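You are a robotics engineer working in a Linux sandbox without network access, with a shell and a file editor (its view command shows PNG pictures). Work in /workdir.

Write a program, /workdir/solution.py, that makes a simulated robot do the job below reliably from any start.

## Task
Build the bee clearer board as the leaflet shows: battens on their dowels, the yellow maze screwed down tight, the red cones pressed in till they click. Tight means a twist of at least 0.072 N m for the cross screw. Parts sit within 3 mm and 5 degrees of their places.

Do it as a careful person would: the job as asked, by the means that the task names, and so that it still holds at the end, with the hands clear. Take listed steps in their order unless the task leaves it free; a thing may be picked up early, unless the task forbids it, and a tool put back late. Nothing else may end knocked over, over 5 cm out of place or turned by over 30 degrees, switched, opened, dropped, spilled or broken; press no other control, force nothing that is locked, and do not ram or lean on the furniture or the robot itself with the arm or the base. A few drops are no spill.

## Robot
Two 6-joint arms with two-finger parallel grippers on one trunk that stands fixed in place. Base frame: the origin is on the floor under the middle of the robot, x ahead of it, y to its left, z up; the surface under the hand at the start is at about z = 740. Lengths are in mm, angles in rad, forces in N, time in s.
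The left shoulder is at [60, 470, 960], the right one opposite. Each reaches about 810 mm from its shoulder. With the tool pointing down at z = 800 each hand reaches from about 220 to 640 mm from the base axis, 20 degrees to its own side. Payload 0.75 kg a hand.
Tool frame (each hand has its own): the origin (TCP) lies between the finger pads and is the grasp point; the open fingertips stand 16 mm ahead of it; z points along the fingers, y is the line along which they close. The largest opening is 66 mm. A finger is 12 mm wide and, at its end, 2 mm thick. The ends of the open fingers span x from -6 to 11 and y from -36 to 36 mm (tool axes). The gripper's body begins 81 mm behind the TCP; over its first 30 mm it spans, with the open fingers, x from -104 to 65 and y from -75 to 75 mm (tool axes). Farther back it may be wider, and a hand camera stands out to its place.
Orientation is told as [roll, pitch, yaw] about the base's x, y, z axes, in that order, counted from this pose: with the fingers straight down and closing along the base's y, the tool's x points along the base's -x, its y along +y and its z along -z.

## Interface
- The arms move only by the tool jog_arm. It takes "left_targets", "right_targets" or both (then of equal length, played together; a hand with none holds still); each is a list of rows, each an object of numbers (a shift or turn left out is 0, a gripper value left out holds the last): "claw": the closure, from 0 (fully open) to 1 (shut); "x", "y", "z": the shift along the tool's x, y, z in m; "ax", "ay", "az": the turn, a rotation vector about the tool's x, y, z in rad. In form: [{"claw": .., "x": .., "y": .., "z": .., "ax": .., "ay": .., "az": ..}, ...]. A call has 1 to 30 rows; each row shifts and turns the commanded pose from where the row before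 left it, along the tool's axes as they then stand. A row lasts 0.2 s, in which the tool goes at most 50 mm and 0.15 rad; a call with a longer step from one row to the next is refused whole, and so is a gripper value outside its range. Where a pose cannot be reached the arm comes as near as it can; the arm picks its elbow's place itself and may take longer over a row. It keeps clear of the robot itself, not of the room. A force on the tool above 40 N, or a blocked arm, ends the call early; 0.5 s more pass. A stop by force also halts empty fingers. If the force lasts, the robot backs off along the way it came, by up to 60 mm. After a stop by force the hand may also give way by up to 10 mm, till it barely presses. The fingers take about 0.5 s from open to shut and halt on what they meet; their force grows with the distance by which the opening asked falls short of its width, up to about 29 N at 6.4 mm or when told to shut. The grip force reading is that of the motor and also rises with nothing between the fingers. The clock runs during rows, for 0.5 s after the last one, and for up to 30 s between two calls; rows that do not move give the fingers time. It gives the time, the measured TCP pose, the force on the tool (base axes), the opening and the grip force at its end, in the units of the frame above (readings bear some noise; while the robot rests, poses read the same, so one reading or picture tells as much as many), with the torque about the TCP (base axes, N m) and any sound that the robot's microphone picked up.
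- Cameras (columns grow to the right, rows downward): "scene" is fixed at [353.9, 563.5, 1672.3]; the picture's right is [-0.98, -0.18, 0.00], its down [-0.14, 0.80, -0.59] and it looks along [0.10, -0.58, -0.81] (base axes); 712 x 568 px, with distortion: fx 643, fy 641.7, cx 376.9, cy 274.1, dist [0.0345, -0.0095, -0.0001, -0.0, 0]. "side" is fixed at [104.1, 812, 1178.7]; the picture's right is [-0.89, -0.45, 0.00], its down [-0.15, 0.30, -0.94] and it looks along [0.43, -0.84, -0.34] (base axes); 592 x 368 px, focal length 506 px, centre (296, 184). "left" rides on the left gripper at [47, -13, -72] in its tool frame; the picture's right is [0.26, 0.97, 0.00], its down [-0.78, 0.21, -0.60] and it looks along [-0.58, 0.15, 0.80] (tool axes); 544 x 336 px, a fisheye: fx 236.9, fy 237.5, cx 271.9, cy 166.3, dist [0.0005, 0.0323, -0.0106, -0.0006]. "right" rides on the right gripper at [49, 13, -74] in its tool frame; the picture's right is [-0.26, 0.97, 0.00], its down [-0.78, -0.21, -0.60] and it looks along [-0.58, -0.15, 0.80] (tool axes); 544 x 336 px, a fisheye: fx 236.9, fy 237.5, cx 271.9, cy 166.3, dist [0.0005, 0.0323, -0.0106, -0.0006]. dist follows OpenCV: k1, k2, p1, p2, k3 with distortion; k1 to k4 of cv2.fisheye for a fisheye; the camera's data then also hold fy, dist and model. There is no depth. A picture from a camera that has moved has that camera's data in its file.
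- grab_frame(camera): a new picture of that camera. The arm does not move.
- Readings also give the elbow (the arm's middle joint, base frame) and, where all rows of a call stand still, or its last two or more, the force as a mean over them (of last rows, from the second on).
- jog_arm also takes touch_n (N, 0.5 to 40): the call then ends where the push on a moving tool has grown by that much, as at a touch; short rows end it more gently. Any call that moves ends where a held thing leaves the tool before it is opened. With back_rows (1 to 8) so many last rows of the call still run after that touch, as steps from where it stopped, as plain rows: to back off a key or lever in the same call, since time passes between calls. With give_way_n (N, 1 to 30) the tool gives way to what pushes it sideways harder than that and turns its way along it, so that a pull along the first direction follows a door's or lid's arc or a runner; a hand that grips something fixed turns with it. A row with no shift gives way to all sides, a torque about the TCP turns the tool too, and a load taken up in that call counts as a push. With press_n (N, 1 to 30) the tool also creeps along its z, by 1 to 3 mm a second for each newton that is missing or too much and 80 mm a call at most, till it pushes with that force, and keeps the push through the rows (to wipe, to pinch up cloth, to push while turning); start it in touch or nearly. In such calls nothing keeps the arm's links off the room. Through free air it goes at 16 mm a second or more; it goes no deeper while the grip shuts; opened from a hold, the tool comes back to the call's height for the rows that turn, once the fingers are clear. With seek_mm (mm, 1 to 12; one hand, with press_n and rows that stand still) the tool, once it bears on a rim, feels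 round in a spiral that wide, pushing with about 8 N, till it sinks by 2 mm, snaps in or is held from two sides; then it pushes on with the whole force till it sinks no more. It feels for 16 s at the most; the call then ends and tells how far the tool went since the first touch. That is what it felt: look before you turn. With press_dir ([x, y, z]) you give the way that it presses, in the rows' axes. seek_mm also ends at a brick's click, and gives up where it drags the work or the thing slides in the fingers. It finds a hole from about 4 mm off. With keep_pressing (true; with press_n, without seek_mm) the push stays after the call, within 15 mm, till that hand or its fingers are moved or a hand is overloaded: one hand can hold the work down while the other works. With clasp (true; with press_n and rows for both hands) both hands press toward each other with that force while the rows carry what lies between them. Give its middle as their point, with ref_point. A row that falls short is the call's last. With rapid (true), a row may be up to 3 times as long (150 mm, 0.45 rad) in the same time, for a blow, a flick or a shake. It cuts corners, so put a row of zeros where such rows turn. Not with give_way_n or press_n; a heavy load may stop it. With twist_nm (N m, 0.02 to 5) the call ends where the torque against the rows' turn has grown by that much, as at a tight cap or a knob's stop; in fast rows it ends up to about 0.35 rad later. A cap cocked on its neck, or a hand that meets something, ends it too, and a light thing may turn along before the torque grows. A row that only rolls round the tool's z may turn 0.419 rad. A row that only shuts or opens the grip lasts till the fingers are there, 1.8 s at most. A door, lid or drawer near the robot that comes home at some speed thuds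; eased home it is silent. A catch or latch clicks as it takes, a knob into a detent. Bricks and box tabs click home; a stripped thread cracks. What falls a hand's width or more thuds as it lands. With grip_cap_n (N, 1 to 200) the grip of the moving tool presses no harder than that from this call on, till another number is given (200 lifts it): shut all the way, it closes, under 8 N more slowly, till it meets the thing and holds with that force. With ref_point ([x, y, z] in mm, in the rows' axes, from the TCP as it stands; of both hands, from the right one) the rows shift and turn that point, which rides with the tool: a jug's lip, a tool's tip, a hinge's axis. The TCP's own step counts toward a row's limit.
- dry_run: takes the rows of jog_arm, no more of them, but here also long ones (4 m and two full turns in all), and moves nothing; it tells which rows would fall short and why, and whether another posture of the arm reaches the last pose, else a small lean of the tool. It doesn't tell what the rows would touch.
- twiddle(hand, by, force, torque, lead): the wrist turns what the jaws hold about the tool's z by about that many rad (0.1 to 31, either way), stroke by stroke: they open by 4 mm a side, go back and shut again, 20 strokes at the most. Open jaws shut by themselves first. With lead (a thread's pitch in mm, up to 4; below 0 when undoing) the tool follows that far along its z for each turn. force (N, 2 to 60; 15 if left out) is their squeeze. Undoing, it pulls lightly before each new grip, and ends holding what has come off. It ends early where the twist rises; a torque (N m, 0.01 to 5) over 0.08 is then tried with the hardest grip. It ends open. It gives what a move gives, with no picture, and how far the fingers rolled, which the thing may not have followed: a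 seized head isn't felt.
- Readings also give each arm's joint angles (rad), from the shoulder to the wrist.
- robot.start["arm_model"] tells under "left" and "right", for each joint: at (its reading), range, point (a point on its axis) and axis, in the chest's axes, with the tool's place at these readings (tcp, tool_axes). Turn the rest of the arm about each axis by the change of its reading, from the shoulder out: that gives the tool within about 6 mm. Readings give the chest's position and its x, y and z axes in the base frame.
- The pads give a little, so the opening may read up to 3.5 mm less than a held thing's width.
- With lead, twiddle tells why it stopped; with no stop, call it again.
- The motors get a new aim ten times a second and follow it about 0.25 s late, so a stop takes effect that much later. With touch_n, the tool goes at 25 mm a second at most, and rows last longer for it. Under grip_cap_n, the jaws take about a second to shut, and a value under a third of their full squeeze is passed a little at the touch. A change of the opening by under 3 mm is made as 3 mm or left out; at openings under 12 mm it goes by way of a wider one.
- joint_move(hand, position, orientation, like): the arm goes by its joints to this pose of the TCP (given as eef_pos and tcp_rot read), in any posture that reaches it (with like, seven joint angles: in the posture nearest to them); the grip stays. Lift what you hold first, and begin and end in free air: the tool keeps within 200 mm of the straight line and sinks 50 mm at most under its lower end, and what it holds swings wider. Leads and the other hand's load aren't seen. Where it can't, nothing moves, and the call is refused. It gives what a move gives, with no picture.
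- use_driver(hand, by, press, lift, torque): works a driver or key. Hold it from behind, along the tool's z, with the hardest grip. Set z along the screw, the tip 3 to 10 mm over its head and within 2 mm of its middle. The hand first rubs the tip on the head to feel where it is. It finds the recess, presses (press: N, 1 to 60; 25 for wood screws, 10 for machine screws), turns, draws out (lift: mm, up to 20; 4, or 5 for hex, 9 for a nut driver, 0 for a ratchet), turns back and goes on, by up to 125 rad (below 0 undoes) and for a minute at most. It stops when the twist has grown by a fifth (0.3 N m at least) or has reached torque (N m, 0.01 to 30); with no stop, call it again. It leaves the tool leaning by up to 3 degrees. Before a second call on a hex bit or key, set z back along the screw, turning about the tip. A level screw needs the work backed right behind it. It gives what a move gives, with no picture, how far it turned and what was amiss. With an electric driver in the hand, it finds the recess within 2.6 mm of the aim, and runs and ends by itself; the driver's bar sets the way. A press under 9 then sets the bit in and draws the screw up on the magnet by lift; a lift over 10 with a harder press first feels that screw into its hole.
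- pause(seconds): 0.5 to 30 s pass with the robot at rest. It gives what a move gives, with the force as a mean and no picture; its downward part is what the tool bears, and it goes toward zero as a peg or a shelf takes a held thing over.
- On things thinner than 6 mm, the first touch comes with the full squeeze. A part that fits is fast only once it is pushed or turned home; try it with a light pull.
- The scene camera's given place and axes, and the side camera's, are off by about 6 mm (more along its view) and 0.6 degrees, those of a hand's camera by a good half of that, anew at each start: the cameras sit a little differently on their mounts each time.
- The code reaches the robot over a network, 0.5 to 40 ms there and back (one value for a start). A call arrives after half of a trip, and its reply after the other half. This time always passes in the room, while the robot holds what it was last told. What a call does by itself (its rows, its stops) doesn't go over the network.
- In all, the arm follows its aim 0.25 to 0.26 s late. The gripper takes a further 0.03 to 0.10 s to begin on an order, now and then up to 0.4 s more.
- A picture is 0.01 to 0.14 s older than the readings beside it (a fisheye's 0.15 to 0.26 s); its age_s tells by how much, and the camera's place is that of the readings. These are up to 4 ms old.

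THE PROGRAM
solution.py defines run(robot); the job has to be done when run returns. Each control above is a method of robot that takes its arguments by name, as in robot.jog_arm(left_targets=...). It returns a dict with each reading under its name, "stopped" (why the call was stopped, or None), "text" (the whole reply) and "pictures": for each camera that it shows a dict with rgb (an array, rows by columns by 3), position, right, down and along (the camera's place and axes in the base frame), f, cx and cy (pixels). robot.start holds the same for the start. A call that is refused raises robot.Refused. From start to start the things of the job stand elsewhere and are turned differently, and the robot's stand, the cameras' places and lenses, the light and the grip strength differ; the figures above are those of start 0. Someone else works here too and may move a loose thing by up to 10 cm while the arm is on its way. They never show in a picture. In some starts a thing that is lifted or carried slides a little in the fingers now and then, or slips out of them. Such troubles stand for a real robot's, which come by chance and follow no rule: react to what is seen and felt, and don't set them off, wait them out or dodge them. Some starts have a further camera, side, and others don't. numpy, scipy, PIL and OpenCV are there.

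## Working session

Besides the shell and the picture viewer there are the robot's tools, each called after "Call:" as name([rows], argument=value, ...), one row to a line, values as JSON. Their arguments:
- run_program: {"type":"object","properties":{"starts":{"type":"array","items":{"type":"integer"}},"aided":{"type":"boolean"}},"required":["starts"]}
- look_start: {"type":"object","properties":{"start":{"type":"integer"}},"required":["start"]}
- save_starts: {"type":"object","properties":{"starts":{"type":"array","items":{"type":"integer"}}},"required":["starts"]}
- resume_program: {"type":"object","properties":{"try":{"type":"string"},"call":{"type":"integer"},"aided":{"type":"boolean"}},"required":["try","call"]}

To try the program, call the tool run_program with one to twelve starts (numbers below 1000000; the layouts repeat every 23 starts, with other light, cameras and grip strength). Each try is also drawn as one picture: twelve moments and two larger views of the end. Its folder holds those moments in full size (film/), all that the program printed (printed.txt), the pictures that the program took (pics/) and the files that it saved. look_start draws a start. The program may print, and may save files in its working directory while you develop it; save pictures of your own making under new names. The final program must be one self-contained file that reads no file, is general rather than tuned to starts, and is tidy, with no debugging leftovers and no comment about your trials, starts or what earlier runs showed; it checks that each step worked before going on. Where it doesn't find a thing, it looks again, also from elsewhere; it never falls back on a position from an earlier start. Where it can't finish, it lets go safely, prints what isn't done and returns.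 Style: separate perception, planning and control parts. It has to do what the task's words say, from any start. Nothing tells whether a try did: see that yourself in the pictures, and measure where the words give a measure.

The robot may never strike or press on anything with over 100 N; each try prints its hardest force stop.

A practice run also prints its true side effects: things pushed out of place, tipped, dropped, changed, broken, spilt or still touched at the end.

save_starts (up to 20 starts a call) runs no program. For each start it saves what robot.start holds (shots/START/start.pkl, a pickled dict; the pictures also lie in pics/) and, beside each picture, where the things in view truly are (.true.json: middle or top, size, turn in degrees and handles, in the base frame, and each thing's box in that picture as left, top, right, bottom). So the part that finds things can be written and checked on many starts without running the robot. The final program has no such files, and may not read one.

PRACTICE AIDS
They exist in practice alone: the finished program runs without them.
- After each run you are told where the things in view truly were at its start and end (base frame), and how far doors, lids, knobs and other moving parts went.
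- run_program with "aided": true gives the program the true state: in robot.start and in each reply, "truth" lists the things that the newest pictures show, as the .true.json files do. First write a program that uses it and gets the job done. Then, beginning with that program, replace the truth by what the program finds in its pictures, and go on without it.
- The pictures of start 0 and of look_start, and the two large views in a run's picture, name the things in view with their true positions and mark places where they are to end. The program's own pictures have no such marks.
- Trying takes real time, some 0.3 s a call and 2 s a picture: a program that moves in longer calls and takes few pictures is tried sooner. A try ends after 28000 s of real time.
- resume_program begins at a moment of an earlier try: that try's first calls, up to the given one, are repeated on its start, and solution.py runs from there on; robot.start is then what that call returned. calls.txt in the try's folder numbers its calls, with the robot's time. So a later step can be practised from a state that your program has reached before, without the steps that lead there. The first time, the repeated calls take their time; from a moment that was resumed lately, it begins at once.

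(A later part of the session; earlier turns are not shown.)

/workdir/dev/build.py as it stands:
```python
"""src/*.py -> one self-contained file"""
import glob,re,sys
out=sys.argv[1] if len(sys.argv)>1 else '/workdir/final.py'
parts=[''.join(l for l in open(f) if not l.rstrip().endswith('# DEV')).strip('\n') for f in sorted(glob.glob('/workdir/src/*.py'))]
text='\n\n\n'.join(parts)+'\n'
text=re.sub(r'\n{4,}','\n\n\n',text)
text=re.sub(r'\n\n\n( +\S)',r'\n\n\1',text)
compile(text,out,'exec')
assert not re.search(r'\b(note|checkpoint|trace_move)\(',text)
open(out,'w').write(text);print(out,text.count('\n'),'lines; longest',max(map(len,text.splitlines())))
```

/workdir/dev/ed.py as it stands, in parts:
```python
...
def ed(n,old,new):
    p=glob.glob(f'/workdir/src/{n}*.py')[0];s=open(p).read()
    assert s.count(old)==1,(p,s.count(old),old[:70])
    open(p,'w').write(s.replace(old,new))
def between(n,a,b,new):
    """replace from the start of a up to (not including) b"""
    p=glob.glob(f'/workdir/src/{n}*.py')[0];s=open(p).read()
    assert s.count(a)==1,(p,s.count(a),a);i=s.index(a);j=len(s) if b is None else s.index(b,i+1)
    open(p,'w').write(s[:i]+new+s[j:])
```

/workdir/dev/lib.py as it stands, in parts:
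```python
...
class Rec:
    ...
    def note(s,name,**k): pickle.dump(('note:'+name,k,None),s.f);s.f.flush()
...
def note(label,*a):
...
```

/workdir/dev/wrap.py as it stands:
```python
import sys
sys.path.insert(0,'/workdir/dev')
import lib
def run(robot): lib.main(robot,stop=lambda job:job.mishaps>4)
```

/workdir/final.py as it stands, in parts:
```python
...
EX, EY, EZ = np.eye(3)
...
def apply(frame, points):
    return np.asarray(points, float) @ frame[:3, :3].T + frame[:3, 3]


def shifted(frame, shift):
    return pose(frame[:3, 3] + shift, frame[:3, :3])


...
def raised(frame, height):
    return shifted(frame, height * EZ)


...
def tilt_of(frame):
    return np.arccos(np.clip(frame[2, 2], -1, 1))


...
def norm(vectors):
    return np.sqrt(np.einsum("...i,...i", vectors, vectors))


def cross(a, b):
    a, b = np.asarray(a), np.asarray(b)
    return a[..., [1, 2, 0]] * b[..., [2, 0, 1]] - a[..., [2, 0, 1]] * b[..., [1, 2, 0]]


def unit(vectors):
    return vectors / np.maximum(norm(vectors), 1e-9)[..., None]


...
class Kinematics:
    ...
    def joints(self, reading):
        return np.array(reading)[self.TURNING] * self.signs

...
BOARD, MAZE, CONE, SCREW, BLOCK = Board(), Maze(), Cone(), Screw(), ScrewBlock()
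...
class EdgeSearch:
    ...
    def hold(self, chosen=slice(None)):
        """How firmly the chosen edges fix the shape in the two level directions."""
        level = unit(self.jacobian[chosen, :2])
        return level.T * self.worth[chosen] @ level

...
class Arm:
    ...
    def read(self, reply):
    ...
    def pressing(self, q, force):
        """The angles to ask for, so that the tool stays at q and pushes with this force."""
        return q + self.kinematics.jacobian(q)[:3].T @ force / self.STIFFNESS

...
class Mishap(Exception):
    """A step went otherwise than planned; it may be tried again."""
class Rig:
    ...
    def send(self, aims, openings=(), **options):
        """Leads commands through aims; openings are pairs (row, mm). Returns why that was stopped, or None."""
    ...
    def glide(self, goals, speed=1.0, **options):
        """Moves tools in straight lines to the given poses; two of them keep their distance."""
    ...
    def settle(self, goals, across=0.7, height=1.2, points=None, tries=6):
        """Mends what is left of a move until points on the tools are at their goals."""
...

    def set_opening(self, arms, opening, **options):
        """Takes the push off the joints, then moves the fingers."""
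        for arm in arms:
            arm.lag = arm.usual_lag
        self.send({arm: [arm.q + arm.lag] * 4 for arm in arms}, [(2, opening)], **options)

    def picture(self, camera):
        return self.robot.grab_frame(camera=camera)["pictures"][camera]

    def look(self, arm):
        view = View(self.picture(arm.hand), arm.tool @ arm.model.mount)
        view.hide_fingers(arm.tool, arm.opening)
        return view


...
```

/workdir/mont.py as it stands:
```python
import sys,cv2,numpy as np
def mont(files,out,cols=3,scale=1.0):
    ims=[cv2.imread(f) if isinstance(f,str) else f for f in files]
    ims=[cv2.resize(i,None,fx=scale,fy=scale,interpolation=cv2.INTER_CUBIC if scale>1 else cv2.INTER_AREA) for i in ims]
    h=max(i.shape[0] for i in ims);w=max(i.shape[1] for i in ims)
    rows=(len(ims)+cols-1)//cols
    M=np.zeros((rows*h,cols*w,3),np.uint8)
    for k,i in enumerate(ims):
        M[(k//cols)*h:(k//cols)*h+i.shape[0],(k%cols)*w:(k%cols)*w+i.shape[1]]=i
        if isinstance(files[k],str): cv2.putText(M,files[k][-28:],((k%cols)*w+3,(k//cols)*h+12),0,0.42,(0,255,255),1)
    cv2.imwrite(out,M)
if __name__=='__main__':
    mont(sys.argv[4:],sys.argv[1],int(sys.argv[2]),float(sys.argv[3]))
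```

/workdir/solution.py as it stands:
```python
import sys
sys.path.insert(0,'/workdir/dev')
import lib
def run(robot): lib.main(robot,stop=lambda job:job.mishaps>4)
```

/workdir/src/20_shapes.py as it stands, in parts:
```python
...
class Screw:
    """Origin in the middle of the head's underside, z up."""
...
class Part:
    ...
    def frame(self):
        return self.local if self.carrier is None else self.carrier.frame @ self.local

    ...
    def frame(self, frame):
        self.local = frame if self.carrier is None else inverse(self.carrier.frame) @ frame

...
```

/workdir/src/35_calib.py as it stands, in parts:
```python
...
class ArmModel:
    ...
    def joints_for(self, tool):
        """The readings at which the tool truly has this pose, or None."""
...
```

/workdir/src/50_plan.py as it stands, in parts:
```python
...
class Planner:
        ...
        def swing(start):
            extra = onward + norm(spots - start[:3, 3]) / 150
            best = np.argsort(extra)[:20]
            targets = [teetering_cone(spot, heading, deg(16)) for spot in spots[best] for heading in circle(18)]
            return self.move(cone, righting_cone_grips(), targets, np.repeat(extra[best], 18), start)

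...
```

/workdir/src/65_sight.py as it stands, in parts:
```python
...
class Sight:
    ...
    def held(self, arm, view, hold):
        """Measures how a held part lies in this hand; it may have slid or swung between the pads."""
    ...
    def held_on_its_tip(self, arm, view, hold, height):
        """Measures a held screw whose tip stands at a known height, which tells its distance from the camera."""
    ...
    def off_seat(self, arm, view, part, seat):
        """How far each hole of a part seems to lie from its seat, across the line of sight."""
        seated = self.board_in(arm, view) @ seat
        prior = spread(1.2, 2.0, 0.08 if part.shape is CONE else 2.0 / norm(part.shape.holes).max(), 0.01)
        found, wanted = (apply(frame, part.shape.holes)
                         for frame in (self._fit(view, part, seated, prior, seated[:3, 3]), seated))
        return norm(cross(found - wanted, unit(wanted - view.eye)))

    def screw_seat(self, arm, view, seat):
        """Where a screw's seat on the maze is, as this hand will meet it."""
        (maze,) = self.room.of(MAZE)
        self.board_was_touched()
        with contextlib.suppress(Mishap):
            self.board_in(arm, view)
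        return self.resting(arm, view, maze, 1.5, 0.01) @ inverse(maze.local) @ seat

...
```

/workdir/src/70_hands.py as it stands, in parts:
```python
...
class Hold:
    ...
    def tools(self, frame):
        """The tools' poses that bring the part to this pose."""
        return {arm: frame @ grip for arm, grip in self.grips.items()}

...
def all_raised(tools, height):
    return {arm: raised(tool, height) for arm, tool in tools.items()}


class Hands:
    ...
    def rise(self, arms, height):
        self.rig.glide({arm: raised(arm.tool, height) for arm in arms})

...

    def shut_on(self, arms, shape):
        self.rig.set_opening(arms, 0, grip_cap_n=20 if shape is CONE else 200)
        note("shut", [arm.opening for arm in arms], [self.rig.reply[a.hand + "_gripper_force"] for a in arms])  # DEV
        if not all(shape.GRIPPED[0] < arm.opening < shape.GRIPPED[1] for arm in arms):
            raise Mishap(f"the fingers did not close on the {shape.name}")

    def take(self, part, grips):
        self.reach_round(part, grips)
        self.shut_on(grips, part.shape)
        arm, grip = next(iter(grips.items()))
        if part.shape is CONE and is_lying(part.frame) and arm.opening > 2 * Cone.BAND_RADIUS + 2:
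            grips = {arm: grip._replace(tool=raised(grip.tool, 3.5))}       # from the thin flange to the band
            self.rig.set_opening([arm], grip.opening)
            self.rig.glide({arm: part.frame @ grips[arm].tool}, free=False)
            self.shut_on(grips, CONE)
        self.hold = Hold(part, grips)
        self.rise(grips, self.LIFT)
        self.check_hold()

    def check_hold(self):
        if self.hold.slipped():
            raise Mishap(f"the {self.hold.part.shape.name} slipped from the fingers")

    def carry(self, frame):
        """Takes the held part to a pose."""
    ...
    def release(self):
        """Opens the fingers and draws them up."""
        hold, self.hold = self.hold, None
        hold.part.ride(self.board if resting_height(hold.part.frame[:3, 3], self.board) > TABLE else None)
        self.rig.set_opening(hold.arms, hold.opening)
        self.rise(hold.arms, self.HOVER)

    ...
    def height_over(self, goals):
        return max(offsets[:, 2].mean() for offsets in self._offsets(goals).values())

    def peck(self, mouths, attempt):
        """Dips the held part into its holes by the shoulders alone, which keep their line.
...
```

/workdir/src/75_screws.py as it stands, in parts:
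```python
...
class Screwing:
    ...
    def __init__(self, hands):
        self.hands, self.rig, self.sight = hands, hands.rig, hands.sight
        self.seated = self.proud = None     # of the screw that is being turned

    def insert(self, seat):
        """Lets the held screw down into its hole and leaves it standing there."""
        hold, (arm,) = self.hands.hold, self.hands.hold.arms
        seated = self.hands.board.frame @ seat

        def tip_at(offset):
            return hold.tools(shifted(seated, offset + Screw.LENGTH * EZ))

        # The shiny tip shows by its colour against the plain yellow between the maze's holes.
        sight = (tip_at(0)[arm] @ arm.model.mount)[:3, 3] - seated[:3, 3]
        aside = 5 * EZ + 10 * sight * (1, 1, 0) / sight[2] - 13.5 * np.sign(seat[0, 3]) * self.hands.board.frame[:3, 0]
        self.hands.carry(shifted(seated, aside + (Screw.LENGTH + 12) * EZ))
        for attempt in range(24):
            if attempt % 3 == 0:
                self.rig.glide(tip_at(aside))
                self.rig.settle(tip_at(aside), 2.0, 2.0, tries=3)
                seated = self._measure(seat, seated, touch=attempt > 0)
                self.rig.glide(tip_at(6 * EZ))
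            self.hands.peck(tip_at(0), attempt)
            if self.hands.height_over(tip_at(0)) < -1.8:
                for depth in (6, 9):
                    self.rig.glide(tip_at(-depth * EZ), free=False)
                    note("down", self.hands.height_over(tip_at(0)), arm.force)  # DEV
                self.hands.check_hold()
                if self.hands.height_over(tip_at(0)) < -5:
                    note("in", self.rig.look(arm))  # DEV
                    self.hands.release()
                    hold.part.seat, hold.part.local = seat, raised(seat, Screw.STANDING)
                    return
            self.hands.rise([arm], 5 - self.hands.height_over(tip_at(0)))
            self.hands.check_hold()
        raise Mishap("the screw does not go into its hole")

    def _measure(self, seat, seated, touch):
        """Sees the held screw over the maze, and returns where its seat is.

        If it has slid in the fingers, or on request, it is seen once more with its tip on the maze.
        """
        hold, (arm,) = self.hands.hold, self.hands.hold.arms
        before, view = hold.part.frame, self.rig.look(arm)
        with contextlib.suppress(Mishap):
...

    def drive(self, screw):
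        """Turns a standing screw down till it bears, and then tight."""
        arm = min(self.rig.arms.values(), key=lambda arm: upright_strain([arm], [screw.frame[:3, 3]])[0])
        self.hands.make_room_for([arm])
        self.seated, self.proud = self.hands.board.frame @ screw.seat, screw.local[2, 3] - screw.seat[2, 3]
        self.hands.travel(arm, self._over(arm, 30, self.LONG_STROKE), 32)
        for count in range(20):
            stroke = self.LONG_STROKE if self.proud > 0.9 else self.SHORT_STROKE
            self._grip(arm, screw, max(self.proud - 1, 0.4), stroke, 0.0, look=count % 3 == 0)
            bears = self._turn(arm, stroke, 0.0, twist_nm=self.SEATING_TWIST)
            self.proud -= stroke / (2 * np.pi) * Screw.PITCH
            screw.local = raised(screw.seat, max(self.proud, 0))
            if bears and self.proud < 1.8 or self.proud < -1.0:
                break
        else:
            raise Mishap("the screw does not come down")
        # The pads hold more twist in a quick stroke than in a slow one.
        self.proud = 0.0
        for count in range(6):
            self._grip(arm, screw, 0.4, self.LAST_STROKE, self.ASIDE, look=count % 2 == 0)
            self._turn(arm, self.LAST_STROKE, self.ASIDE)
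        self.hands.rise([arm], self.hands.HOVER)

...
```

```bash
cd /workdir && cat src/20_shapes* && cat dev/lib.py
```

```text
# ======================================================================================
# The parts' shapes
# ======================================================================================
# A shape gives the edges that an eye sees as rows of (point, span, outward direction, tone) in
# its own axes, and blocks that tell what it hides.
# A tone weighs red, green and blue so that the part is higher than what lies outside the edge.

TABLE = 740.0
PALE = np.array([0.35, 0.25, 0.4])
DARK = -PALE
ORANGE = np.array([0.9, -0.35, -0.9])
LIT = np.array([0.9, 0.0, -0.9])
BROWN = np.array([1.0, 0.0, -1.5])
YELLOW = np.array([0.46, 0.46, -1.2])
BRIGHT_YELLOW = np.array([0.5, 0.6, -0.5])
STEEL = np.array([-0.4, -0.45, 0.9])
SHADED_STEEL = np.array([-0.5, -0.5, 0.5])
RED = np.array([0.6, -1.1, 0.0])


def line(start, end, outward, tone, step=3.0, weight=1.0):
    start, end = np.array(start, float), np.array(end, float)
    count = max(int(norm(end - start) / step), 2)
    edges = np.empty((count, 4, 3))
    edges[:, 0] = start + (np.arange(count)[:, None] + 0.5) / count * (end - start)
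    edges[:, 1:] = weight * (end - start) / count, outward, tone
    return edges


def ring(centre, radius, side, tone, count=20, weight=1.0):
    """A level circle: side is 1 round a disc and -1 round a hole."""
    angles = circle(count)
    radial = np.stack([np.cos(angles), np.sin(angles), 0 * angles], 1)
    spans = cross(EZ, radial) * weight * 2 * np.pi * radius / count
    return np.stack([centre + radius * radial, spans, side * radial, np.tile(tone, (count, 1))], 1)


def wall(start, end, bottom, top, eye, tone, step=3.0, brow=None):
    """The edges of an upright face whose outside is on the right of the way from start to end.

    A face that is turned to the eye shows its foot, and also its brow if that has a tone.
    """
    outward = cross(unit(np.array([*end, 0.0]) - (*start, 0)), EZ)
    facing = (eye - (*start, 0)) @ outward > 0
    shown = [(top, tone)] if not facing else [(bottom, tone)] + [(top, brow)] * (brow is not None)
    return np.concatenate([line((*start, z), (*end, z), outward, own, step, 1 / len(shown)) for z, own in shown])


def sides(corners):
    return zip(corners, corners[1:] + corners[:1])


def rectangle(half_length, half_width):
    return [(half_length, -half_width), (half_length, half_width),
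            (-half_length, half_width), (-half_length, -half_width)]


def blocked(eye, points, blocks, margin):
    """Which points are hidden from the eye by blocks that are grown by margin."""
    sight = points - eye
    sight[np.abs(sight) < 1e-9] = 1e-9
    low = (blocks[:, None, 0] - margin - eye) / sight
    high = (blocks[:, None, 1] + margin - eye) / sight
    enter, leave = np.minimum(low, high).max(-1), np.maximum(low, high).min(-1)
    return ((enter < leave) & (enter < 1) & (leave > 0)).any(0)


def moved_edges(frame, edges):
    result = edges.copy()
    result[:, :3] = edges[:, :3] @ frame[:3, :3].T
    result[:, 0] += frame[:3, 3]
    return result


def turned_silhouette(sections, eye, tone, step=2.0, foot=(0, 0, 0)):
    """The silhouette of a turned body, made of sections (z0, radius0, z1, radius1)."""
    eye = eye - foot
    towards, distance = unit(eye * [1, 1, 0]), max(norm(eye[:2]), 1e-6)
    pieces = []
    for z0, r0, z1, r1 in sections:
        slope = (r1 - r0) / (z1 - z0)
        grazing = (r0 + slope * (eye[2] - z0)) / distance
        for side in (1, -1) if abs(grazing) < 1 else ():
            radial = rot_z(side * np.arccos(grazing)) @ towards
            pieces.append(line(r0 * radial + z0 * EZ, r1 * radial + z1 * EZ,
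                               radial - slope * EZ, tone, step))
        for z, radius in ((z0, r0), (z1, r1)):
            rim = ring(z * EZ, radius, 1, tone, int(max(12, 2 * np.pi * radius / step)))
            rim[:, 2] = unit(cross(rim[:, 1], rim[:, 0] - eye))
            centre = (z0 + z1) / 2 * EZ
            rim[:, 2] *= np.sign(np.sum(rim[:, 2] * (rim[:, 0] - centre), 1))[:, None]
            pieces.append(rim)
    edges = np.concatenate(pieces)
    sight = edges[:, 0] + 0.3 * unit(edges[:, 2]) - eye
    rise, clear = np.where(np.abs(sight[:, 2]) < 1e-6, 1e-6, sight[:, 2]), True
    for z0, r0, z1, r1 in sections:
        first, last = np.clip(np.sort([(z0 - eye[2]) / rise, (z1 - eye[2]) / rise], axis=0), 0.5, 1.5)
        along = eye + np.linspace(first, last, 30)[..., None] * sight
        inside = norm(along[..., :2]) < r0 + (r1 - r0) / (z1 - z0) * (along[..., 2] - z0)
        clear &= ~(inside.any(0) & (last > first))
    return moved_edges(pose(foot), edges[clear])


def turned_blocks(sections):
    return np.array([[(-r, -r, z0), (r, r, z1)] for z0, r0, z1, r1 in sections
                     for r in [0.45 * (r0 + r1)]])


class Board:
    """Origin in the middle of the top face, x along the length."""

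    name = "board"
    HALF, THICK = np.array([260.0, 105.0]), 9.0
    DOWEL, DOWEL_HEIGHT = np.array([250.0, 95.0]), 17.0
    PEG, PEG_HEIGHT, INSERT = 42.0, 7.0, 70.0
    CONE_HOLES = [(x, y) for x in (170.0, -170.0) for y in (38.0, -38.0)]

    def __init__(self):
        self.dowels = [np.array([sx * self.DOWEL[0], sy * self.DOWEL[1], 0])
                       for sx in (1, -1) for sy in (1, -1)]
        self.pegs = [side * self.PEG * EX for side in (1, -1)]
        self.flat = np.concatenate(
            [wall(a, b, 0, 0, np.zeros(3), PALE, 4) for a, b in sides(rectangle(*self.HALF))]
            + [ring(np.zeros(3), 14.0, -1, PALE)]
            + [ring(np.array([x, y, 0]), 13.0, -1, PALE) for x, y in self.CONE_HOLES]
            + [ring(side * self.INSERT * EX, 5.0, 1, -EZ, 12) for side in (1, -1)])
        self.blocks = np.array(
            [[(*-self.HALF, -self.THICK), (*self.HALF, 0)]]
            + [[at - (3, 3, 0), at + (3, 3, self.DOWEL_HEIGHT)] for at in self.dowels]
            + [[at - (2.5, 2.5, 0), at + (2.5, 2.5, self.PEG_HEIGHT)] for at in self.pegs])

    def edges(self, eye):
        return self.flat[~blocked(eye, self.flat[:, 0], self.blocks[1:], 0.5)]


class Batten:
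    """Origin in the middle of the underside, x along the length; each end is halved."""

    WIDTH, HEIGHT, LAP, HOLE = 20.0, 18.0, 20.4, 3.2
    GRIPPED = (14, 22)

    def __init__(self, name, length, laps_below):
        self.name, self.half, self.pitch = name, length / 2, length / 2 - 10
        self.shoulder, w, h = self.half - self.LAP, self.WIDTH / 2, self.HEIGHT
        self.lap = (0, h / 2) if laps_below else (h / 2, h)
        self.holes = np.array([(side * self.pitch, 0, self.lap[0]) for side in (1, -1)])
        self.blocks = np.array([[(-self.shoulder, -w, 0), (self.shoulder, w, h)],
                                [(self.shoulder, -w, self.lap[0]), (self.half, w, self.lap[1])],
                                [(-self.half, -w, self.lap[0]), (-self.shoulder, w, self.lap[1])]])

    def _one_half(self, eye):
        w, s, e = self.WIDTH / 2, self.shoulder, self.half
        lap = [(s, -w), (e, -w), (e, w), (s, w)]
        return np.concatenate(
            [wall(a, b, *self.lap, eye, ORANGE, 2) for a, b in zip(lap, lap[1:])]
            + [wall(a, b, 0, self.HEIGHT, eye, ORANGE, 4) for a, b in (((0, -w), (s, -w)), ((s, w), (0, w)))]
            + [ring(np.array([self.pitch, 0, self.lap[1]]), self.HOLE, -1, LIT, 14)])

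    def edges(self, eye):
        turn = pose(axes=rot_z(np.pi))
        edges = np.concatenate([self._one_half(eye), moved_edges(turn, self._one_half(apply(turn, eye)))])
        return edges[~blocked(eye, edges[:, 0], self.blocks, -0.3)]


class Maze:
    """Origin in the middle of the underside, x along the length."""

    name = "maze"
    HEIGHT, PEG_HOLE, SCREW_HOLE = 10.0, 2.5, 2.45
    GRIPPED = (50, 58)
    CORNERS = [(82, -9), (82, 9), (18, 28), (-18, 28), (-82, 9), (-82, -9), (-18, -28), (18, -28)]

    def __init__(self):
        self.holes = np.array([side * Board.PEG * EX for side in (1, -1)])
        self.rings = [ring(np.array([side * x, 0, self.HEIGHT]), radius, -1, BRIGHT_YELLOW, 12, 2)
                      for side in (1, -1)
                      for x, radius in ((Board.PEG, self.PEG_HOLE), (Board.INSERT, self.SCREW_HOLE))]
        self.blocks = np.array([[(-x, -y, 0), (x, y, self.HEIGHT)]
                                for x, y in ((82, 12), (68, 17), (50, 23), (30, 28))], float)

    def edges(self, eye):
        return np.concatenate([wall(a, b, 0, self.HEIGHT, eye, YELLOW, brow=BRIGHT_YELLOW)
                               for a, b in sides(self.CORNERS)] + self.rings)


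class Cone:
    """Origin in the middle of the flange's underside, z towards the tip."""

    name = "cone"
    COLLAR, FLANGE, BAND, TIP, BAND_RADIUS = 6.2, 2.0, 13.3, 45.8, 14.7
    LYING_TILT, LYING_HEIGHT = deg(106.5), 17.0
    SECTIONS = [(-COLLAR, 12.4, 0, 12.4), (0, 17.9, FLANGE, 17.9), (FLANGE, BAND_RADIUS, BAND, 14.1),
                (BAND, 14.0, 30, 9.2), (30, 9.2, TIP, 4.7)]
    GRIPPED = (22, 38)
    blocks, holes = turned_blocks(SECTIONS), np.array([-COLLAR * EZ])

    def edges(self, eye):
        return turned_silhouette(self.SECTIONS, eye, RED)


class Screw:
    """Origin in the middle of the head's underside, z up."""

    name = "screw"
    LENGTH, HEAD, HEAD_RADIUS, PITCH = 16.0, 4.0, 4.3, 0.8
    STANDING = 5.0                          # how proud its head stands when the thread first bears
    SECTIONS = [(-LENGTH, 1.8, 0.8 - LENGTH, 2.3), (0.8 - LENGTH, 2.3, 0, 2.3),
                (0, HEAD_RADIUS, 3.0, HEAD_RADIUS), (3.0, HEAD_RADIUS, HEAD, 3.5)]
    GRIPPED = (5.5, 10)
    blocks, holes = turned_blocks(SECTIONS[1:]), np.array([-LENGTH * EZ])

    def __init__(self, head_tone):
        self.head_tone = head_tone

    def edges(self, eye):
        edges = turned_silhouette(self.SECTIONS, eye, STEEL, 0.8)
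        edges[edges[:, 0, 2] > -0.01, 3] = self.head_tone
        return edges


class ScrewBlock:
    """The block that the screws stand in. Origin in the middle of its underside."""

    name = "screw block"
    HALF, HEIGHT = (42.0, 13.0), 12.0
    SCREWS = [np.array([x, 0, 20.0]) for x in (22.0, -22.0)]
    SCREW_BLOCKS = np.array([[at - (4, 4, 8), at + (4, 4, 4)] for at in SCREWS])
    blocks = np.array([[(-42, -13, 0), (42, 13, HEIGHT)]])

    def edges(self, eye):
        edges = np.concatenate([wall(a, b, 0, self.HEIGHT, eye, BROWN, 2.5) for a, b in sides(rectangle(*self.HALF))])
        return edges[~blocked(eye, edges[:, 0], self.SCREW_BLOCKS, 1.0)]


class Fingers:
    """The two fingers in the tool's axes; a finger's y counts from its pad."""

    TIP, PAD_MIDDLE, WIDEST = 16.0, 2.7, 66.0
    PAD = np.array([PAD_MIDDLE, 0, 10])
    LINES = [((8.68, 3.03, 14), (18.42, 23.3, -34), (1, 0.5, 0.3), 1.8),
             ((-3.26, 0.53, 11), (-23.31, 5.99, -45), (-1, -0.3, 0.3), 2.0),
             ((2, 0, 16), (7.5, 0, 16), (0, -0.3, 1), 0.7)]
    # Convex pieces, each between two rectangles (z, least x, most x, least y, most y).
    PIECES = [((16, -2.5, 8.4, 0, 2.4), (-38, -21, 19.3, 4, 25)),
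              ((-38, -21, 20, 4, 25), (-48, -25, 27, 5, 27)),
              ((-48, -25, 27, 5, 27), (-58, -25, 27, 5, 26)),
              ((-58, -25, 24, 5, 26), (-80, -25, 23, 5, 25))]

    def __init__(self, opening):
        self.opening = opening

    def _on_both(self, points):
        points = np.asarray(points, float) + (0, self.opening / 2, 0)
        return [points, points * (1, -1, 1)]

    def edges(self, eye):
        return np.concatenate([
            line(*ends, np.multiply(outward, (1, side, 1)), DARK, step)
            for start, end, outward, step in self.LINES
            for ends, side in zip(self._on_both([start, end]), (1, -1))])

    def hulls(self, layers=5):
        """Points that span each convex piece of each finger."""
        return [hull for low, high in self.PIECES for hull in self._on_both(
            [(x, y, z) for z, x0, x1, y0, y1 in np.linspace(low, high, layers)
             for x in np.linspace(x0, x1, 3) for y in (y0, y1)])]


BOARD, MAZE, CONE, SCREW, BLOCK = Board(), Maze(), Cone(), Screw(STEEL), ScrewBlock()
HELD_SCREW = Screw(SHADED_STEEL)
LONG = Batten("long batten", 520.0, laps_below=True)
SHORT = Batten("short batten", 210.0, laps_below=False)


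Slot = collections.namedtuple("Slot", "name shape seats")       # seats: alike poses in the board's axes
SLOTS = (
    [Slot(f"{side} long batten", LONG, [pose((0, y, 0))])
     for side, y in (("near", Board.DOWEL[1]), ("far", -Board.DOWEL[1]))]
    + [Slot(f"{side} short batten", SHORT, [flat_pose(x, 0, 0, yaw) for yaw in deg([90, -90])])
       for side, x in (("left", Board.DOWEL[0]), ("right", -Board.DOWEL[0]))]
    + [Slot("maze", MAZE, [flat_pose(0, 0, 0, yaw) for yaw in circle(2)])]
    + [Slot(f"{side} screw", SCREW, [flat_pose(x, 0, Maze.HEIGHT, yaw) for yaw in circle(24)])
       for side, x in (("left", Board.INSERT), ("right", -Board.INSERT))]
    + [Slot(f"cone {number + 1}", CONE, [flat_pose(x, y, 0, yaw) for yaw in circle(12)])
       for number, (x, y) in enumerate(Board.CONE_HOLES)])


class Lump:
    """Something that is only to be kept clear of."""

    name = "obstacle"

    def __init__(self, *blocks):
        self.blocks = np.array(blocks, float)


class Part:
    """A thing and where it is thought to be. It may ride on a carrier: the board or a hand."""

    def __init__(self, shape, local, carrier=None):
        self.shape, self.local, self.carrier = shape, local, carrier
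        self.seat = None                    # its place on the board, once it is fitted there

    @property
    def frame(self):
        return self.local if self.carrier is None else self.carrier.frame @ self.local

    @frame.setter
    def frame(self, frame):
        self.local = frame if self.carrier is None else inverse(self.carrier.frame) @ frame

    def ride(self, carrier):
        frame, self.carrier = self.frame, carrier
        self.frame = frame


def hidden(eye, points, parts):
    """Which points the parts hide from the eye, or touch. The board blurs only those on its rim."""
    result = np.zeros(len(points), bool)
    for part in parts:
        to_local = inverse(part.frame)
        local = apply(to_local, points)
        result |= blocked(apply(to_local, eye), local, part.shape.blocks, -0.9 if part.shape is BOARD else 0.9)
        if part.shape is BOARD:
            result |= (np.abs(local[:, 2]) < 4) & (np.abs((np.abs(local[:, :2]) - Board.HALF).max(1)) < 3)
    return result


class Assembly:
    """The board with the parts that are fitted to it, as one shape."""

    def __init__(self, fitted):
        self.pieces = [Part(BOARD, pose())] + [Part(part.shape, part.local) for part in fitted]

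    def edges(self, eye):
        visible = []
        for piece in self.pieces:
            if piece.shape not in (CONE, SCREW):
                edges = moved_edges(piece.frame, piece.shape.edges(apply(inverse(piece.frame), eye)))
                others = [other for other in self.pieces if other is not piece]
                visible.append(edges[~hidden(eye, edges[:, 0], others)])
        return np.concatenate(visible)


def squared_up(shape, frame):
    """Of the poses that look alike, a long batten's with its x to the left and a tilted cone's with its y level."""
    if shape is LONG and frame[1, 0] < 0:
        return frame @ pose(axes=rot_z(np.pi))
    if shape is not CONE or tilt_of(frame) < 0.15:
        return frame
    return pose(frame[:3, 3], rot_z(heading_of(frame[:3, 2])) @ rot_y(tilt_of(frame)))


def lying_cone(point, heading):
    """A cone that lies with its band over a point of a level face, the tip towards heading."""
    axes = rot_z(heading) @ rot_y(Cone.LYING_TILT)
    return pose(point + Cone.LYING_HEIGHT * EZ - 10 * axes[:, 2] * (1, 1, 0), axes)


def is_lying(frame):
    return tilt_of(frame) > 0.6
import glob,sys,pickle,time,os
sys.path.insert(0,'/workdir');sys.path.insert(0,'/workdir/dev')
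for _f in sorted(glob.glob('/workdir/src/*.py')): exec(compile(open(_f).read(),_f,'exec'),globals())
np.set_printoptions(precision=2,suppress=True,linewidth=170)
from mont import mont
class Rec:
    """records all calls to log.pkl (appended)"""
    def __init__(s,robot):
        s.r=robot;s.start=robot.start;s.Refused=robot.Refused;s.f=open('log.pkl','wb');s.n=0;s.last=None
        pickle.dump(('start',{},robot.start),s.f)
    def __getattr__(s,name):
        def f(**k):
            s.n+=1;s.last=name
            r=getattr(s.r,name)(**k);pickle.dump((name,k,r),s.f);s.f.flush();return r
        return f
    def note(s,name,**k): pickle.dump(('note:'+name,k,None),s.f);s.f.flush()
def readlog(d):
    out=[];f=open((glob.glob(f'/workdir/runs/{d}/log.pkl') or glob.glob(f'/workdir/runs/{d}*/log.pkl'))[0],'rb')
    while True:
        try: out.append(pickle.load(f))
        except EOFError: return out
def start(s): return pickle.load(open(f'/workdir/shots/{s}/start.pkl','rb'))
def draw(view,fits=(),scale=1):
    im=np.clip(view.rgb,0,255).astype(np.uint8)[:,:,::-1].copy();im[view.usable==0]=im[view.usable==0]//2+(40,0,40)
    im=cv2.resize(im,None,fx=scale,fy=scale,interpolation=cv2.INTER_CUBIC)
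    for f in fits:
        if not hasattr(f,'search'): continue
        for u,ok in zip(f.search.pixels,f.on_edge): cv2.circle(im,tuple(np.rint((u+0.5)*scale-0.5).astype(int)),1,(0,200,0) if ok else (255,0,255),-1)
    return im
def logpics(run):
    L=readlog(run);out=[];last=None
    for n,k,r in L:
        if r is not None and r.get('time_s') is not None: last=r
        if n=='grab_frame': out.append((k['camera'],r['pictures'][k['camera']],last))
    return L[0][2],out
STATE={'k':0}
def note(label,*a):
    x=STATE.get('x');n=(x.robot.n+x.calls0) if x else 0
    if a and isinstance(a[0],View):
        view,fit=a[0],(a[1] if len(a)>1 else None);os.makedirs('v',exist_ok=True);STATE['k']+=1;k=STATE['k']
        cv2.imwrite(f'v/{k:03d}{label[:6].replace(" ","")}.jpg',draw(view,[fit] if fit else []),[1,93])
        a=(f'#{k}',)+(('%.2f %d w%.2f'%(fit.support,fit.found,fit.weakest),twist_between(a[2],fit.frame)*[1,1,1,1e3,1e3,1e3]) if fit else ())
    if label=='stock':
        os.makedirs('v',exist_ok=True);STATE['k']+=1;cv2.imwrite(f"v/{STATE['k']:03d}stock.jpg",draw_room(*a));a=(f"#{STATE['k']}",a[1].front,a[1].right,[(t.shape.name[:5],t.frame[:2,3]) for t in a[1].things])
    def f(v):
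        if isinstance(v,np.ndarray): return '('+' '.join('%.1f'%u for u in v.ravel())+')'
        if isinstance(v,(list,tuple)): return ' '.join(map(f,v))
        return '%.2f'%v if isinstance(v,float) else str(v)
    with open('log.txt','a') as o: print(f'[{n}]',label,f(a),file=o)
SHARED=dict(BOARD=BOARD,MAZE=MAZE,CONE=CONE,SCREW=SCREW,BLOCK=BLOCK,LONG=LONG,SHORT=SHORT)
def dump(o,path):
    class P(pickle.Pickler):
        def persistent_id(s,v): return next((k for k,u in SHARED.items() if u is v),None)
    with open(path,'wb') as f: P(f).dump(o)
def undump(path):
    class U(pickle.Unpickler):
        def persistent_load(s,k): return SHARED[k]
    return U(open(path,'rb')).load()

def draw_room(ch,room,im=None):
    im=np.dstack([ch.blend(lambda c:c[...,k]) for k in (2,1,0)]).clip(0,255).astype(np.uint8)[::-1,::-1].copy()
    P=lambda p:np.rint(np.c_[(ch.HIGH[1]-p[:,1]),(ch.HIGH[0]-p[:,0])]/ch.cell-1).astype(np.int32)
    for t in room.things:
        lo,hi=t.shape.blocks[:,0].min(0),t.shape.blocks[:,1].max(0)
        cv2.polylines(im,[cv2.convexHull(P(apply(t.frame,box_points(lo,hi,1000))))],True,(0,0,255) if hi[2]>100 else (255,0,255) if isinstance(t.shape,Lump) else (0,255,0))
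    cv2.polylines(im,[P(np.array([[900,room.right],[room.front,room.right],[room.front,640]]))],False,(255,255,0))
    return im
def keyof(r): return '%.2f_%s'%(r['time_s'],'_'.join('%.3f'%v for v in r['left_joint angles']+r['right_joint angles']))
class Stop(BaseException): pass
def checkpoint(job):
    x=STATE.get('x')
    if x is None: return
    n=x.robot.n+x.calls0;os.makedirs('ck',exist_ok=True)
    if x.robot.n and x.robot.last!='jog_arm': job.rig.call('pause',seconds=0.5);n+=1
    r=job.rig.robot;job.rig.robot=None;dump((job,n),f'ck/{n}.ck');job.rig.robot=r
    if x.robot.n: open('/workdir/runs/index.txt','a').write(f'{keyof(job.rig.reply)} {os.getcwd()}/ck/{n}.ck\n')
    note('CK','t=%.0f cpu=%.0f wall=%.0f'%(job.rig.reply['time_s'],time.process_time(),time.time()-x.t0))
    if x.stop(job): raise Stop
def resumed(robot):
    paths=[l.split()[1] for l in open('/workdir/runs/index.txt') if l.split()[0]==keyof(robot.start)]
    return undump(paths[0])
def mend(job):
    job.__dict__.setdefault('rakes',0);job.survey.__dict__.setdefault('rounds',1)
def main(robot,stop=lambda job:False,hook=None):
    import types,traceback
    cv2.setNumThreads(1)
    rec=Rec(robot);x=STATE['x']=types.SimpleNamespace(robot=rec,calls0=0,stop=stop,t0=time.time())
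    if robot.start['time_s']>0: job,x.calls0=resumed(robot);job.rig.robot=rec;mend(job)
    else: job=Job(rec)
    try:
        if hook is None or not hook(job): job.run()
    except Stop: print('stopped')
    except Exception: note('CRASH',traceback.format_exc());print('CRASH',traceback.format_exc()[-300:])
    note('END','t=%.0f cpu=%.0f wall=%.0f'%(job.rig.reply['time_s'],time.process_time(),time.time()-x.t0))
def trace_move(arm,before,path,heading,free):
    with open('moves.pkl','ab') as f: pickle.dump((arm.hand,before,np.array(path),heading,arm.aim,arm.q,arm.lag,free),f)

class Replay:
    """feeds a run's logged replies again, from a checkpoint on"""
    class Refused(Exception): pass
    def __init__(s,run,ck):
        s.L=[e for e in readlog(run) if not e[0].startswith('note')];s.start=s.L[0][2]
        first=int(open(f'/workdir/runs/{run}/log.txt').readline()[1:].split(']')[0]) if s.start['time_s']>0 else 0
        s.k=ck-first;s.n=ck
    def __getattr__(s,name):
        def f(**k):
            s.k+=1;s.n+=1
            if s.k>=len(s.L) or s.L[s.k][0]!=name: raise Stop
            return s.L[s.k][2]
        return f
def replay(run,ck,catch,until=10**9):
    """catch(n,label,*a) sees each note"""
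    g=globals();r=Replay(run,ck)
    job=undump(f'/workdir/runs/{run}/ck/{ck}.ck')[0];job.rig.robot=r;STATE['job']=job;mend(job)
    def note(l,*a):
        if r.n>until: raise Stop
        catch(r.n,l,*a)
    old=g['note'],g['checkpoint'];g['note']=note
    def cp(j):
        if r.k+1<len(r.L) and r.L[r.k+1][0]=='pause': r.pause()
    g['checkpoint']=cp
    try: job.run()
    except Stop: pass
    g['note'],g['checkpoint']=old
    return job
def crop(view,fit,point,half=50,scale=4):
    u=view.project(np.array([point]))[0];im=draw(view,[fit] if fit else [],scale);x,y=np.rint(u*scale).astype(int);h=half*scale
    im=cv2.copyMakeBorder(im,h,h,h,h,cv2.BORDER_CONSTANT);return im[y:y+2*h,x:x+2*h].copy()
def cases(shape,held=None,runs='05*'):
    for p in sorted(glob.glob(f'/workdir/data/{runs}.ck')):
        seen=set()
        for c in undump(p)[0]:
            if c['shape'] is shape and held in (None,c['held']) and c['n'] not in seen:
                seen.add(c['n']);c['view'].rgb=c['view'].rgb.astype(np.float32);c['run']=p.split('start')[-1][:-3];yield c
def refit(c,prior=None,n=3):
    lever=carried(c['pivot'],c['start'][:3,3]);p=c['prior'] if prior is None else prior
    return best_fit(c['view'],c['shape'],[c['start']]*n,lever@p@lever.T,c['others'])
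```

```bash
cd /workdir && cat > dev/ss.py <<'E'
import glob,re,numpy as np
rows=[]
for f in sorted(glob.glob('/workdir/runs/0[56]*/log.txt')):
    L=open(f).read().splitlines()
    for i,l in enumerate(L):
        if ' sits short' in l:
            m=re.search(r'#(\d+) (\S+) (\d+) w(\S+) \((.*)\)',L[i-1])
            if not m: continue
            t=np.array(m[5].split(),float);ac=np.array(re.search(r'\((.*)\)',l)[1].split(),float)
            h=t[2]+np.array([1,-1])*t[4]*0.095
            rows.append((np.abs(h).max(),h.max(),ac.max(),f.split('/')[3],m[1],m[2]))
rows.sort()
print(len(rows));print(np.percentile([r[0] for r in rows],[10,50,75,90]))
for r in rows[-32:]: print('%.1f %.1f across %.1f %s #%s sup %s'%r)
E
python dev/ss.py
```

```text
109
[0.2741 0.656  1.7065 6.9976]
1.4 1.4 across 0.3 055_start48 #70 sup 1.00
1.6 1.6 across 0.1 063_start109 #73 sup 1.00
1.6 -0.0 across 0.5 063_start76 #185 sup 0.94
1.6 1.6 across 0.2 055_start54 #70 sup 0.98
1.7 0.7 across 0.2 054_start65 #100 sup 0.98
1.7 1.7 across 0.7 061_start89 #75 sup 0.99
1.8 -0.2 across 0.4 063_start81 #167 sup 0.92
1.8 0.6 across 0.4 055_start55 #82 sup 0.98
1.8 1.8 across 0.1 055_start48 #77 sup 1.00
2.0 2.0 across 0.6 063_start109 #66 sup 0.97
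2.0 2.0 across 0.5 063_start71 #65 sup 0.99
2.0 2.0 across 0.1 061_start84 #72 sup 1.00
2.2 2.2 across 0.3 063_start71 #72 sup 0.98
2.3 2.3 across 0.2 061_start89 #82 sup 0.98
2.3 2.3 across 0.5 061_start87 #65 sup 0.98
2.4 2.4 across 0.2 061_start87 #124 sup 0.99
5.8 5.8 across 0.4 063_start85 #198 sup 1.00
6.5 6.5 across 0.7 063_start85 #63 sup 1.00
6.8 6.8 across 4.5 054_start53 #106 sup 0.97
6.8 6.8 across 4.5 054_start53 #99 sup 0.98
6.9 6.9 across 4.8 063_start85 #196 sup 0.80
7.5 7.5 across 4.8 054_start53 #67 sup 0.97
7.8 7.8 across 7.4 061_start87 #76 sup 0.92
7.9 7.9 across 7.4 061_start87 #119 sup 0.89
7.9 7.9 across 7.4 061_start87 #113 sup 0.91
8.3 8.3 across 6.4 061_start87 #72 sup 0.98
8.4 8.4 across 6.6 061_start87 #109 sup 0.98
8.4 8.4 across 6.5 061_start87 #115 sup 0.97
8.4 8.4 across 9.7 054_start53 #104 sup 0.91
8.6 8.6 across 7.3 061_start87 #117 sup 0.84
8.6 8.6 across 7.5 061_start87 #111 sup 0.82
8.6 8.6 across 7.0 061_start87 #74 sup 0.83
```

```bash
cd /workdir && cat dev/ed.py && cat src/10_geometry* | sed -n 1,110p
```

```text
"""ed(file, old, new): exact, unique replacement in src"""
import glob
def ed(n,old,new):
    p=glob.glob(f'/workdir/src/{n}*.py')[0];s=open(p).read()
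    assert s.count(old)==1,(p,s.count(old),old[:70])
    open(p,'w').write(s.replace(old,new))
def between(n,a,b,new):
    """replace from the start of a up to (not including) b"""
    p=glob.glob(f'/workdir/src/{n}*.py')[0];s=open(p).read()
    assert s.count(a)==1,(p,s.count(a),a);i=s.index(a);j=len(s) if b is None else s.index(b,i+1)
    open(p,'w').write(s[:i]+new+s[j:])
# ======================================================================================
# Geometry
# ======================================================================================

EX, EY, EZ = np.eye(3)
DOWN = np.diag([-1.0, 1.0, -1.0])          # the tool's axes with the fingers straight down
HANDS = ("left", "right")
deg = np.radians


def rot(vector):
    return cv2.Rodrigues(np.asarray(vector, float))[0]


def rotvec(matrix):
    return Rotation.from_matrix(matrix).as_rotvec()


def rot_y(angle):
    c, s = np.cos(angle), np.sin(angle)
    return np.array([[c, 0, s], [0, 1, 0], [-s, 0, c]])


def rot_z(angle):
    c, s = np.cos(angle), np.sin(angle)
    return np.array([[c, -s, 0], [s, c, 0], [0, 0, 1]])


def pose(position=(0, 0, 0), axes=None):
    """A 4 x 4 pose from a position and a rotation matrix."""
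    result = np.eye(4)
    result[:3, 3] = position
    if axes is not None:
        result[:3, :3] = axes
    return result


def flat_pose(x, y, z, yaw):
    return pose((x, y, z), rot_z(yaw))


def inverse(frame):
    return pose(-frame[:3, :3].T @ frame[:3, 3], frame[:3, :3].T)


def apply(frame, points):
    return np.asarray(points, float) @ frame[:3, :3].T + frame[:3, 3]


def shifted(frame, shift):
    return pose(frame[:3, 3] + shift, frame[:3, :3])


def nudged(frame, twist):
    """The frame shifted by twist[:3] and turned about its origin by twist[3:] (outer axes)."""
    return pose(frame[:3, 3] + twist[:3], rot(twist[3:]) @ frame[:3, :3])


def raised(frame, height):
    return shifted(frame, height * EZ)


def twist_between(start, end):
    return np.r_[end[:3, 3] - start[:3, 3], rotvec(end[:3, :3] @ start[:3, :3].T)]


def yaw_of(frame):
    return np.arctan2(frame[1, 0], frame[0, 0])


def heading_of(vector):
    return np.arctan2(vector[1], vector[0])


def tilt_of(frame):
    return np.arccos(np.clip(frame[2, 2], -1, 1))


def circle(count):
    return np.arange(count) * 2 * np.pi / count


def wrap(angle, period=2 * np.pi):
    return (angle + period / 2) % period - period / 2


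def norm(vectors):
    return np.sqrt(np.einsum("...i,...i", vectors, vectors))


def cross(a, b):
    a, b = np.asarray(a), np.asarray(b)
    return a[..., [1, 2, 0]] * b[..., [2, 0, 1]] - a[..., [2, 0, 1]] * b[..., [1, 2, 0]]


def unit(vectors):
    return vectors / np.maximum(norm(vectors), 1e-9)[..., None]


def tool_axes(yaw, lean=0.0):
    """Fingers down, their tips swung by lean away from the camera's side, then turned by yaw."""
    return rot_z(yaw) @ rot_y(-lean) @ DOWN


class Kinematics:
    """One arm's chain: waist, shoulder, elbow and a three-joint wrist."""

    UPPER, FORE, HAND = np.array([60.0, 0.0, 300.0]), 300.0, 199.7
    TURNING = [0, 1, 3, 4, 5, 6]
```

```bash
cd /workdir && python dev/sp.py 063 2>&1 | cut -c1-200 | head -40; cat dev/st.py
```

```text
063 109 256 lean 27 draw [-0.02  0.7   0.12] 7.80 blk 1.00 w0.97 | 0.96 24 w0.90 (-0.1 0.2 -0.1 98.6 88.4 -3.2) p 1
063 109 278 lean 27 draw [0.29 0.4  0.29] 7.80 blk 0.99 w0.92 | 1.00 23 w0.94 (0.4 -0.1 0.1 42.1 -34.4 -4.3) p 2
063 70 261 lean 3. draw [0.14 2.58 0.43] 7.80 blk 0.97 w0.84 | 0.93 21 w0.87 (-0.9 1.8 4.1 -71.9 134.9 -10.0) p 24
063 70 493 lean 3. draw [ 1.09  0.2  -0.63] 7.80 blk 0.98 w0.88 | 0.94 22 w0.85 (0.4 -0.1 0.1 -25.9 -89.6 -3.0) p 1
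063 71 283 lean 23 draw [-1.14 -0.17 -2.  ] 7.70 blk 1.00 w0.97 | 1.00 23 w0.96 (0.4 -0.3 -0.4 122.4 117.5 -1.2) p 3
063 71 326 lean 23 draw [ 1.06  0.34 -0.33] 7.90 blk 0.94 w0.72 | 1.00 27 w0.96 (0.2 -0.8 -0.4 73.5 -57.3 -5.8) p 1
063 72 245 lean 11 draw [ 0.23  1.71 -0.13] 7.80 blk 1.00 w0.97 | 0.96 20 w0.89 (1.6 -0.6 -0.3 160.5 -7.2 -9.4) p 4
063 72 300 lean 11 draw [0.48 1.52 0.03] 7.80 blk 0.88 w0.54 | 1.00 20 w0.95 (1.7 -0.3 0.6 -6.3 -80.4 -5.6) p 1
063 76 245 lean 11 draw [-1.52  1.38 -0.93] 8.20 blk 1.00 w0.97 | 0.94 25 w0.87 (-0.8 -0.1 -0.2 -7.1 -9.1 -0.9) p 1
063 76 268 lean 11 draw [ 0.3   0.41 -0.39] 8.20 blk 0.91 w0.63 | 0.98 27 w0.94 (0.7 -0.1 0.2 1.6 -35.3 -3.6) p 5
063 81 258 lean 11 draw [-0.82  1.93 -0.15] 8.00 blk 0.98 w0.88 | 0.80 19 w0.68 (-2.6 1.3 4.1 -82.3 34.1 -4.6) p 1
063 81 284 lean 11 draw [-0.25  0.41 -0.24] 8.00 blk 0.92 w0.67 | 0.97 22 w0.92 (-0.2 -0.1 -0 -11.1 -33.7 1.6) p 1
063 85 275 lean 0. draw [ 1.37 -0.77 -0.35] 7.80 blk 0.95 w0.91 | 0.99 18 w0.90 (0.3 0.1 -0 21.2 -46.4 0.0) p 4
063 85 332 lean 0. draw [ 0.54 -0.03 -0.09] 7.80 blk 1.00 w0.97 | 0.98 21 w0.93 (-1.4 0.9 3.8 69.8 -46.6 9.7) p 1
063 88 259 lean 11 draw [-2.2   3.22 -2.62] 8.00 blk 1.00 w0.97 | 0.69 16 w0.54 (0.1 3.6 -3.2 62 -80.9 -18.9) p 3
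063 88 298 lean 11 draw [-0.95  0.15  0.32] 8.00 blk 0.92 w0.68 | 0.97 21 w0.91 (0.1 -0.2 0.1 8.2 -20.8 0.7) p 3
"""st.py RUNPREFIX: one line of events per run"""
import sys,glob,re
for d in sorted(sum((glob.glob(f'/workdir/runs/{p}*/log.txt') for p in sys.argv[1:]),[])):
    out=[];last=None
    for l in open(d):
        m=re.match(r'\[(\d+)\] (\S+) ?(.*)',l)
        if not m: continue
        n,k,r=m.groups()
        if k=='WORK':
            name=''.join(w[0] for w in r.split('(')[0].split())
            if name!=last: out.append(f' |{name}@{n} ')
            last=name
        out.append({'down':'d','peck':'p','landed':'l','shift':'>','press':'.','stroke':'~' if 'torque grew' not in r else '!','stock':'S','rake':'R'}.get(k,''))
        if k=='MISHAP': out.append(f' [{n}:{r[:48]}] ')
        if k=='CRASH': out.append(f' [{n}:CRASH] ')
        if k=='END': out.append(f' END {n}')
    s=re.sub(r'([~.p])\1{3,}',lambda m:m.group(1)+str(len(m.group(0))),''.join(out))
    print(d.split('/')[-2],s)
```

```bash
cd /workdir && cat > /tmp/e1.py <<'E'
import sys;sys.path.insert(0,'/workdir/dev')
from ed import *
ed('65','''        """How far each hole of a part seems to lie from its seat, across the line of sight."""''',
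'''        """How far each hole of a part seems to lie from its seat; its height is less sure and counts half."""''')
ed('65','''        return norm(cross(found - wanted, unit(wanted - view.eye)))''',
'''        return np.maximum(norm(cross(found - wanted, unit(wanted - view.eye))), (found - wanted)[:, 2] / 2)''')
between('60','    def set_opening(','    def picture(','''    def set_opening(self, arms, opening, relax=True, **options):
        """Moves the fingers; relax first takes any push off the joints."""
        for arm in arms if relax else ():
            arm.lag = arm.usual_lag
        self.send({arm: [arm.q + arm.lag if relax else arm.aim] * 4 for arm in arms}, [(2, opening)], **options)

''')
ed('70','''    def shut_on(self, arms, shape):
        self.rig.set_opening(arms, 0, grip_cap_n=20 if shape is CONE else 200)''','''    def shut_on(self, arms, shape, relax=True):
        self.rig.set_opening(arms, 0, relax, grip_cap_n=20 if shape is CONE else 200)''')
ed('70','''        self.shut_on(grips, part.shape)
        arm, grip''','''        self.shut_on(grips, part.shape, relax=part.shape is not SCREW)
        arm, grip''')
between('75','    def insert(','    def drive(','''    def insert(self, seat):
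        """Lets the held screw down into its hole and leaves it standing there."""
        hold, (arm,) = self.hands.hold, self.hands.hold.arms
        self.seated = self.hands.board.frame @ seat
        # The shiny tip shows by its colour against the plain yellow between the maze's holes.
        sight = (self._tip_at(0)[arm] @ arm.model.mount)[:3, 3] - self.seated[:3, 3]
        aside = 5 * EZ + 10 * sight * (1, 1, 0) / sight[2] - 13.5 * np.sign(seat[0, 3]) * self.hands.board.frame[:3, 0]
        self.hands.carry(shifted(self.seated, aside + (Screw.LENGTH + 12) * EZ))
        for attempt in range(24):
            if attempt % 3 == 0:
                if self._measure(seat, aside) or attempt:
                    self._touch_off(seat)
                self.rig.glide(self._tip_at(6 * EZ))
            mouth = self._tip_at(0)
            self.hands.peck(mouth, attempt)
            if self.hands.height_over(mouth) < -1.8:
                for depth in (6, 9):
                    self.rig.glide(all_raised(mouth, -depth), free=False)
                    note("down", self.hands.height_over(mouth), arm.force)  # DEV
                self.hands.check_hold()
                if self.hands.height_over(mouth) < -5:
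                    note("in", self.rig.look(arm))  # DEV
                    self.hands.release()
                    hold.part.seat, hold.part.local = seat, raised(seat, Screw.STANDING)
                    return
            self.hands.rise([arm], 5 - self.hands.height_over(mouth))
            self.hands.check_hold()
        raise Mishap("the screw does not go into its hole")

    def _tip_at(self, offset):
        """The tool's pose that has the held screw upright, its tip so far from the hole's mouth."""
        return self.hands.hold.tools(shifted(self.seated, offset + Screw.LENGTH * EZ))

    def _measure(self, seat, aside):
        """Sees the held screw over the maze and sets it upright there. Tells whether it had slid in the fingers."""
        hold, (arm,) = self.hands.hold, self.hands.hold.arms
        first = hold.part.local
        for _ in range(3):
            self.rig.glide(self._tip_at(aside))
            self.rig.settle(self._tip_at(aside), 2.0, 2.0, tries=3)
            view = self.rig.look(arm)
            with contextlib.suppress(Mishap):
                self.seated = self.sight.screw_seat(arm, view, seat)
            self.sight.held(arm, view, hold)
            if tilt_of(hold.part.frame) < 0.12:
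                break
        return norm(hold.part.local[:3, 3] - first[:3, 3]) > 1.5

    def _touch_off(self, seat):
        """Measures the held screw with its tip set lightly on the maze."""
        hold, (arm,) = self.hands.hold, self.hands.hold.arms
        gap = apply(hold.part.frame, -Screw.LENGTH * EZ)[2] - self.seated[2, 3]
        self.rig.swing({arm: arm.pressing(arm.joints_for(raised(arm.tool, -gap - 2)), -3 * EZ)}, 0.1, free=False)
        self.hands.check_hold()
        view = self.rig.look(arm)
        with contextlib.suppress(Mishap):
            self.seated = self.sight.screw_seat(arm, view, seat)
            note("touch", apply(hold.part.frame, -Screw.LENGTH * EZ)[2] - self.seated[2, 3], arm.force)  # DEV
            self.sight.held_on_its_tip(arm, view, hold, self.seated[2, 3])
        self.hands.rise([arm], 6)

''')
ed('75','''        self.seated = self.proud = None     # of the screw that is being turned''','''        self.seated = self.proud = None     # of the screw that is being worked on''')
E
python /tmp/e1.py && python dev/build.py
```

```text
/workdir/final.py 2661 lines; longest 131
```

```bash
cd /workdir && cp dev/wrap.py solution.py && free -m | head -2 && df -h /workdir | tail -1
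```

```text
               total        used        free      shared  buff/cache   available
Mem:            3987         367        3062          13         797        3619
/dev/vda        252G  8.7G   73G  11% /
```

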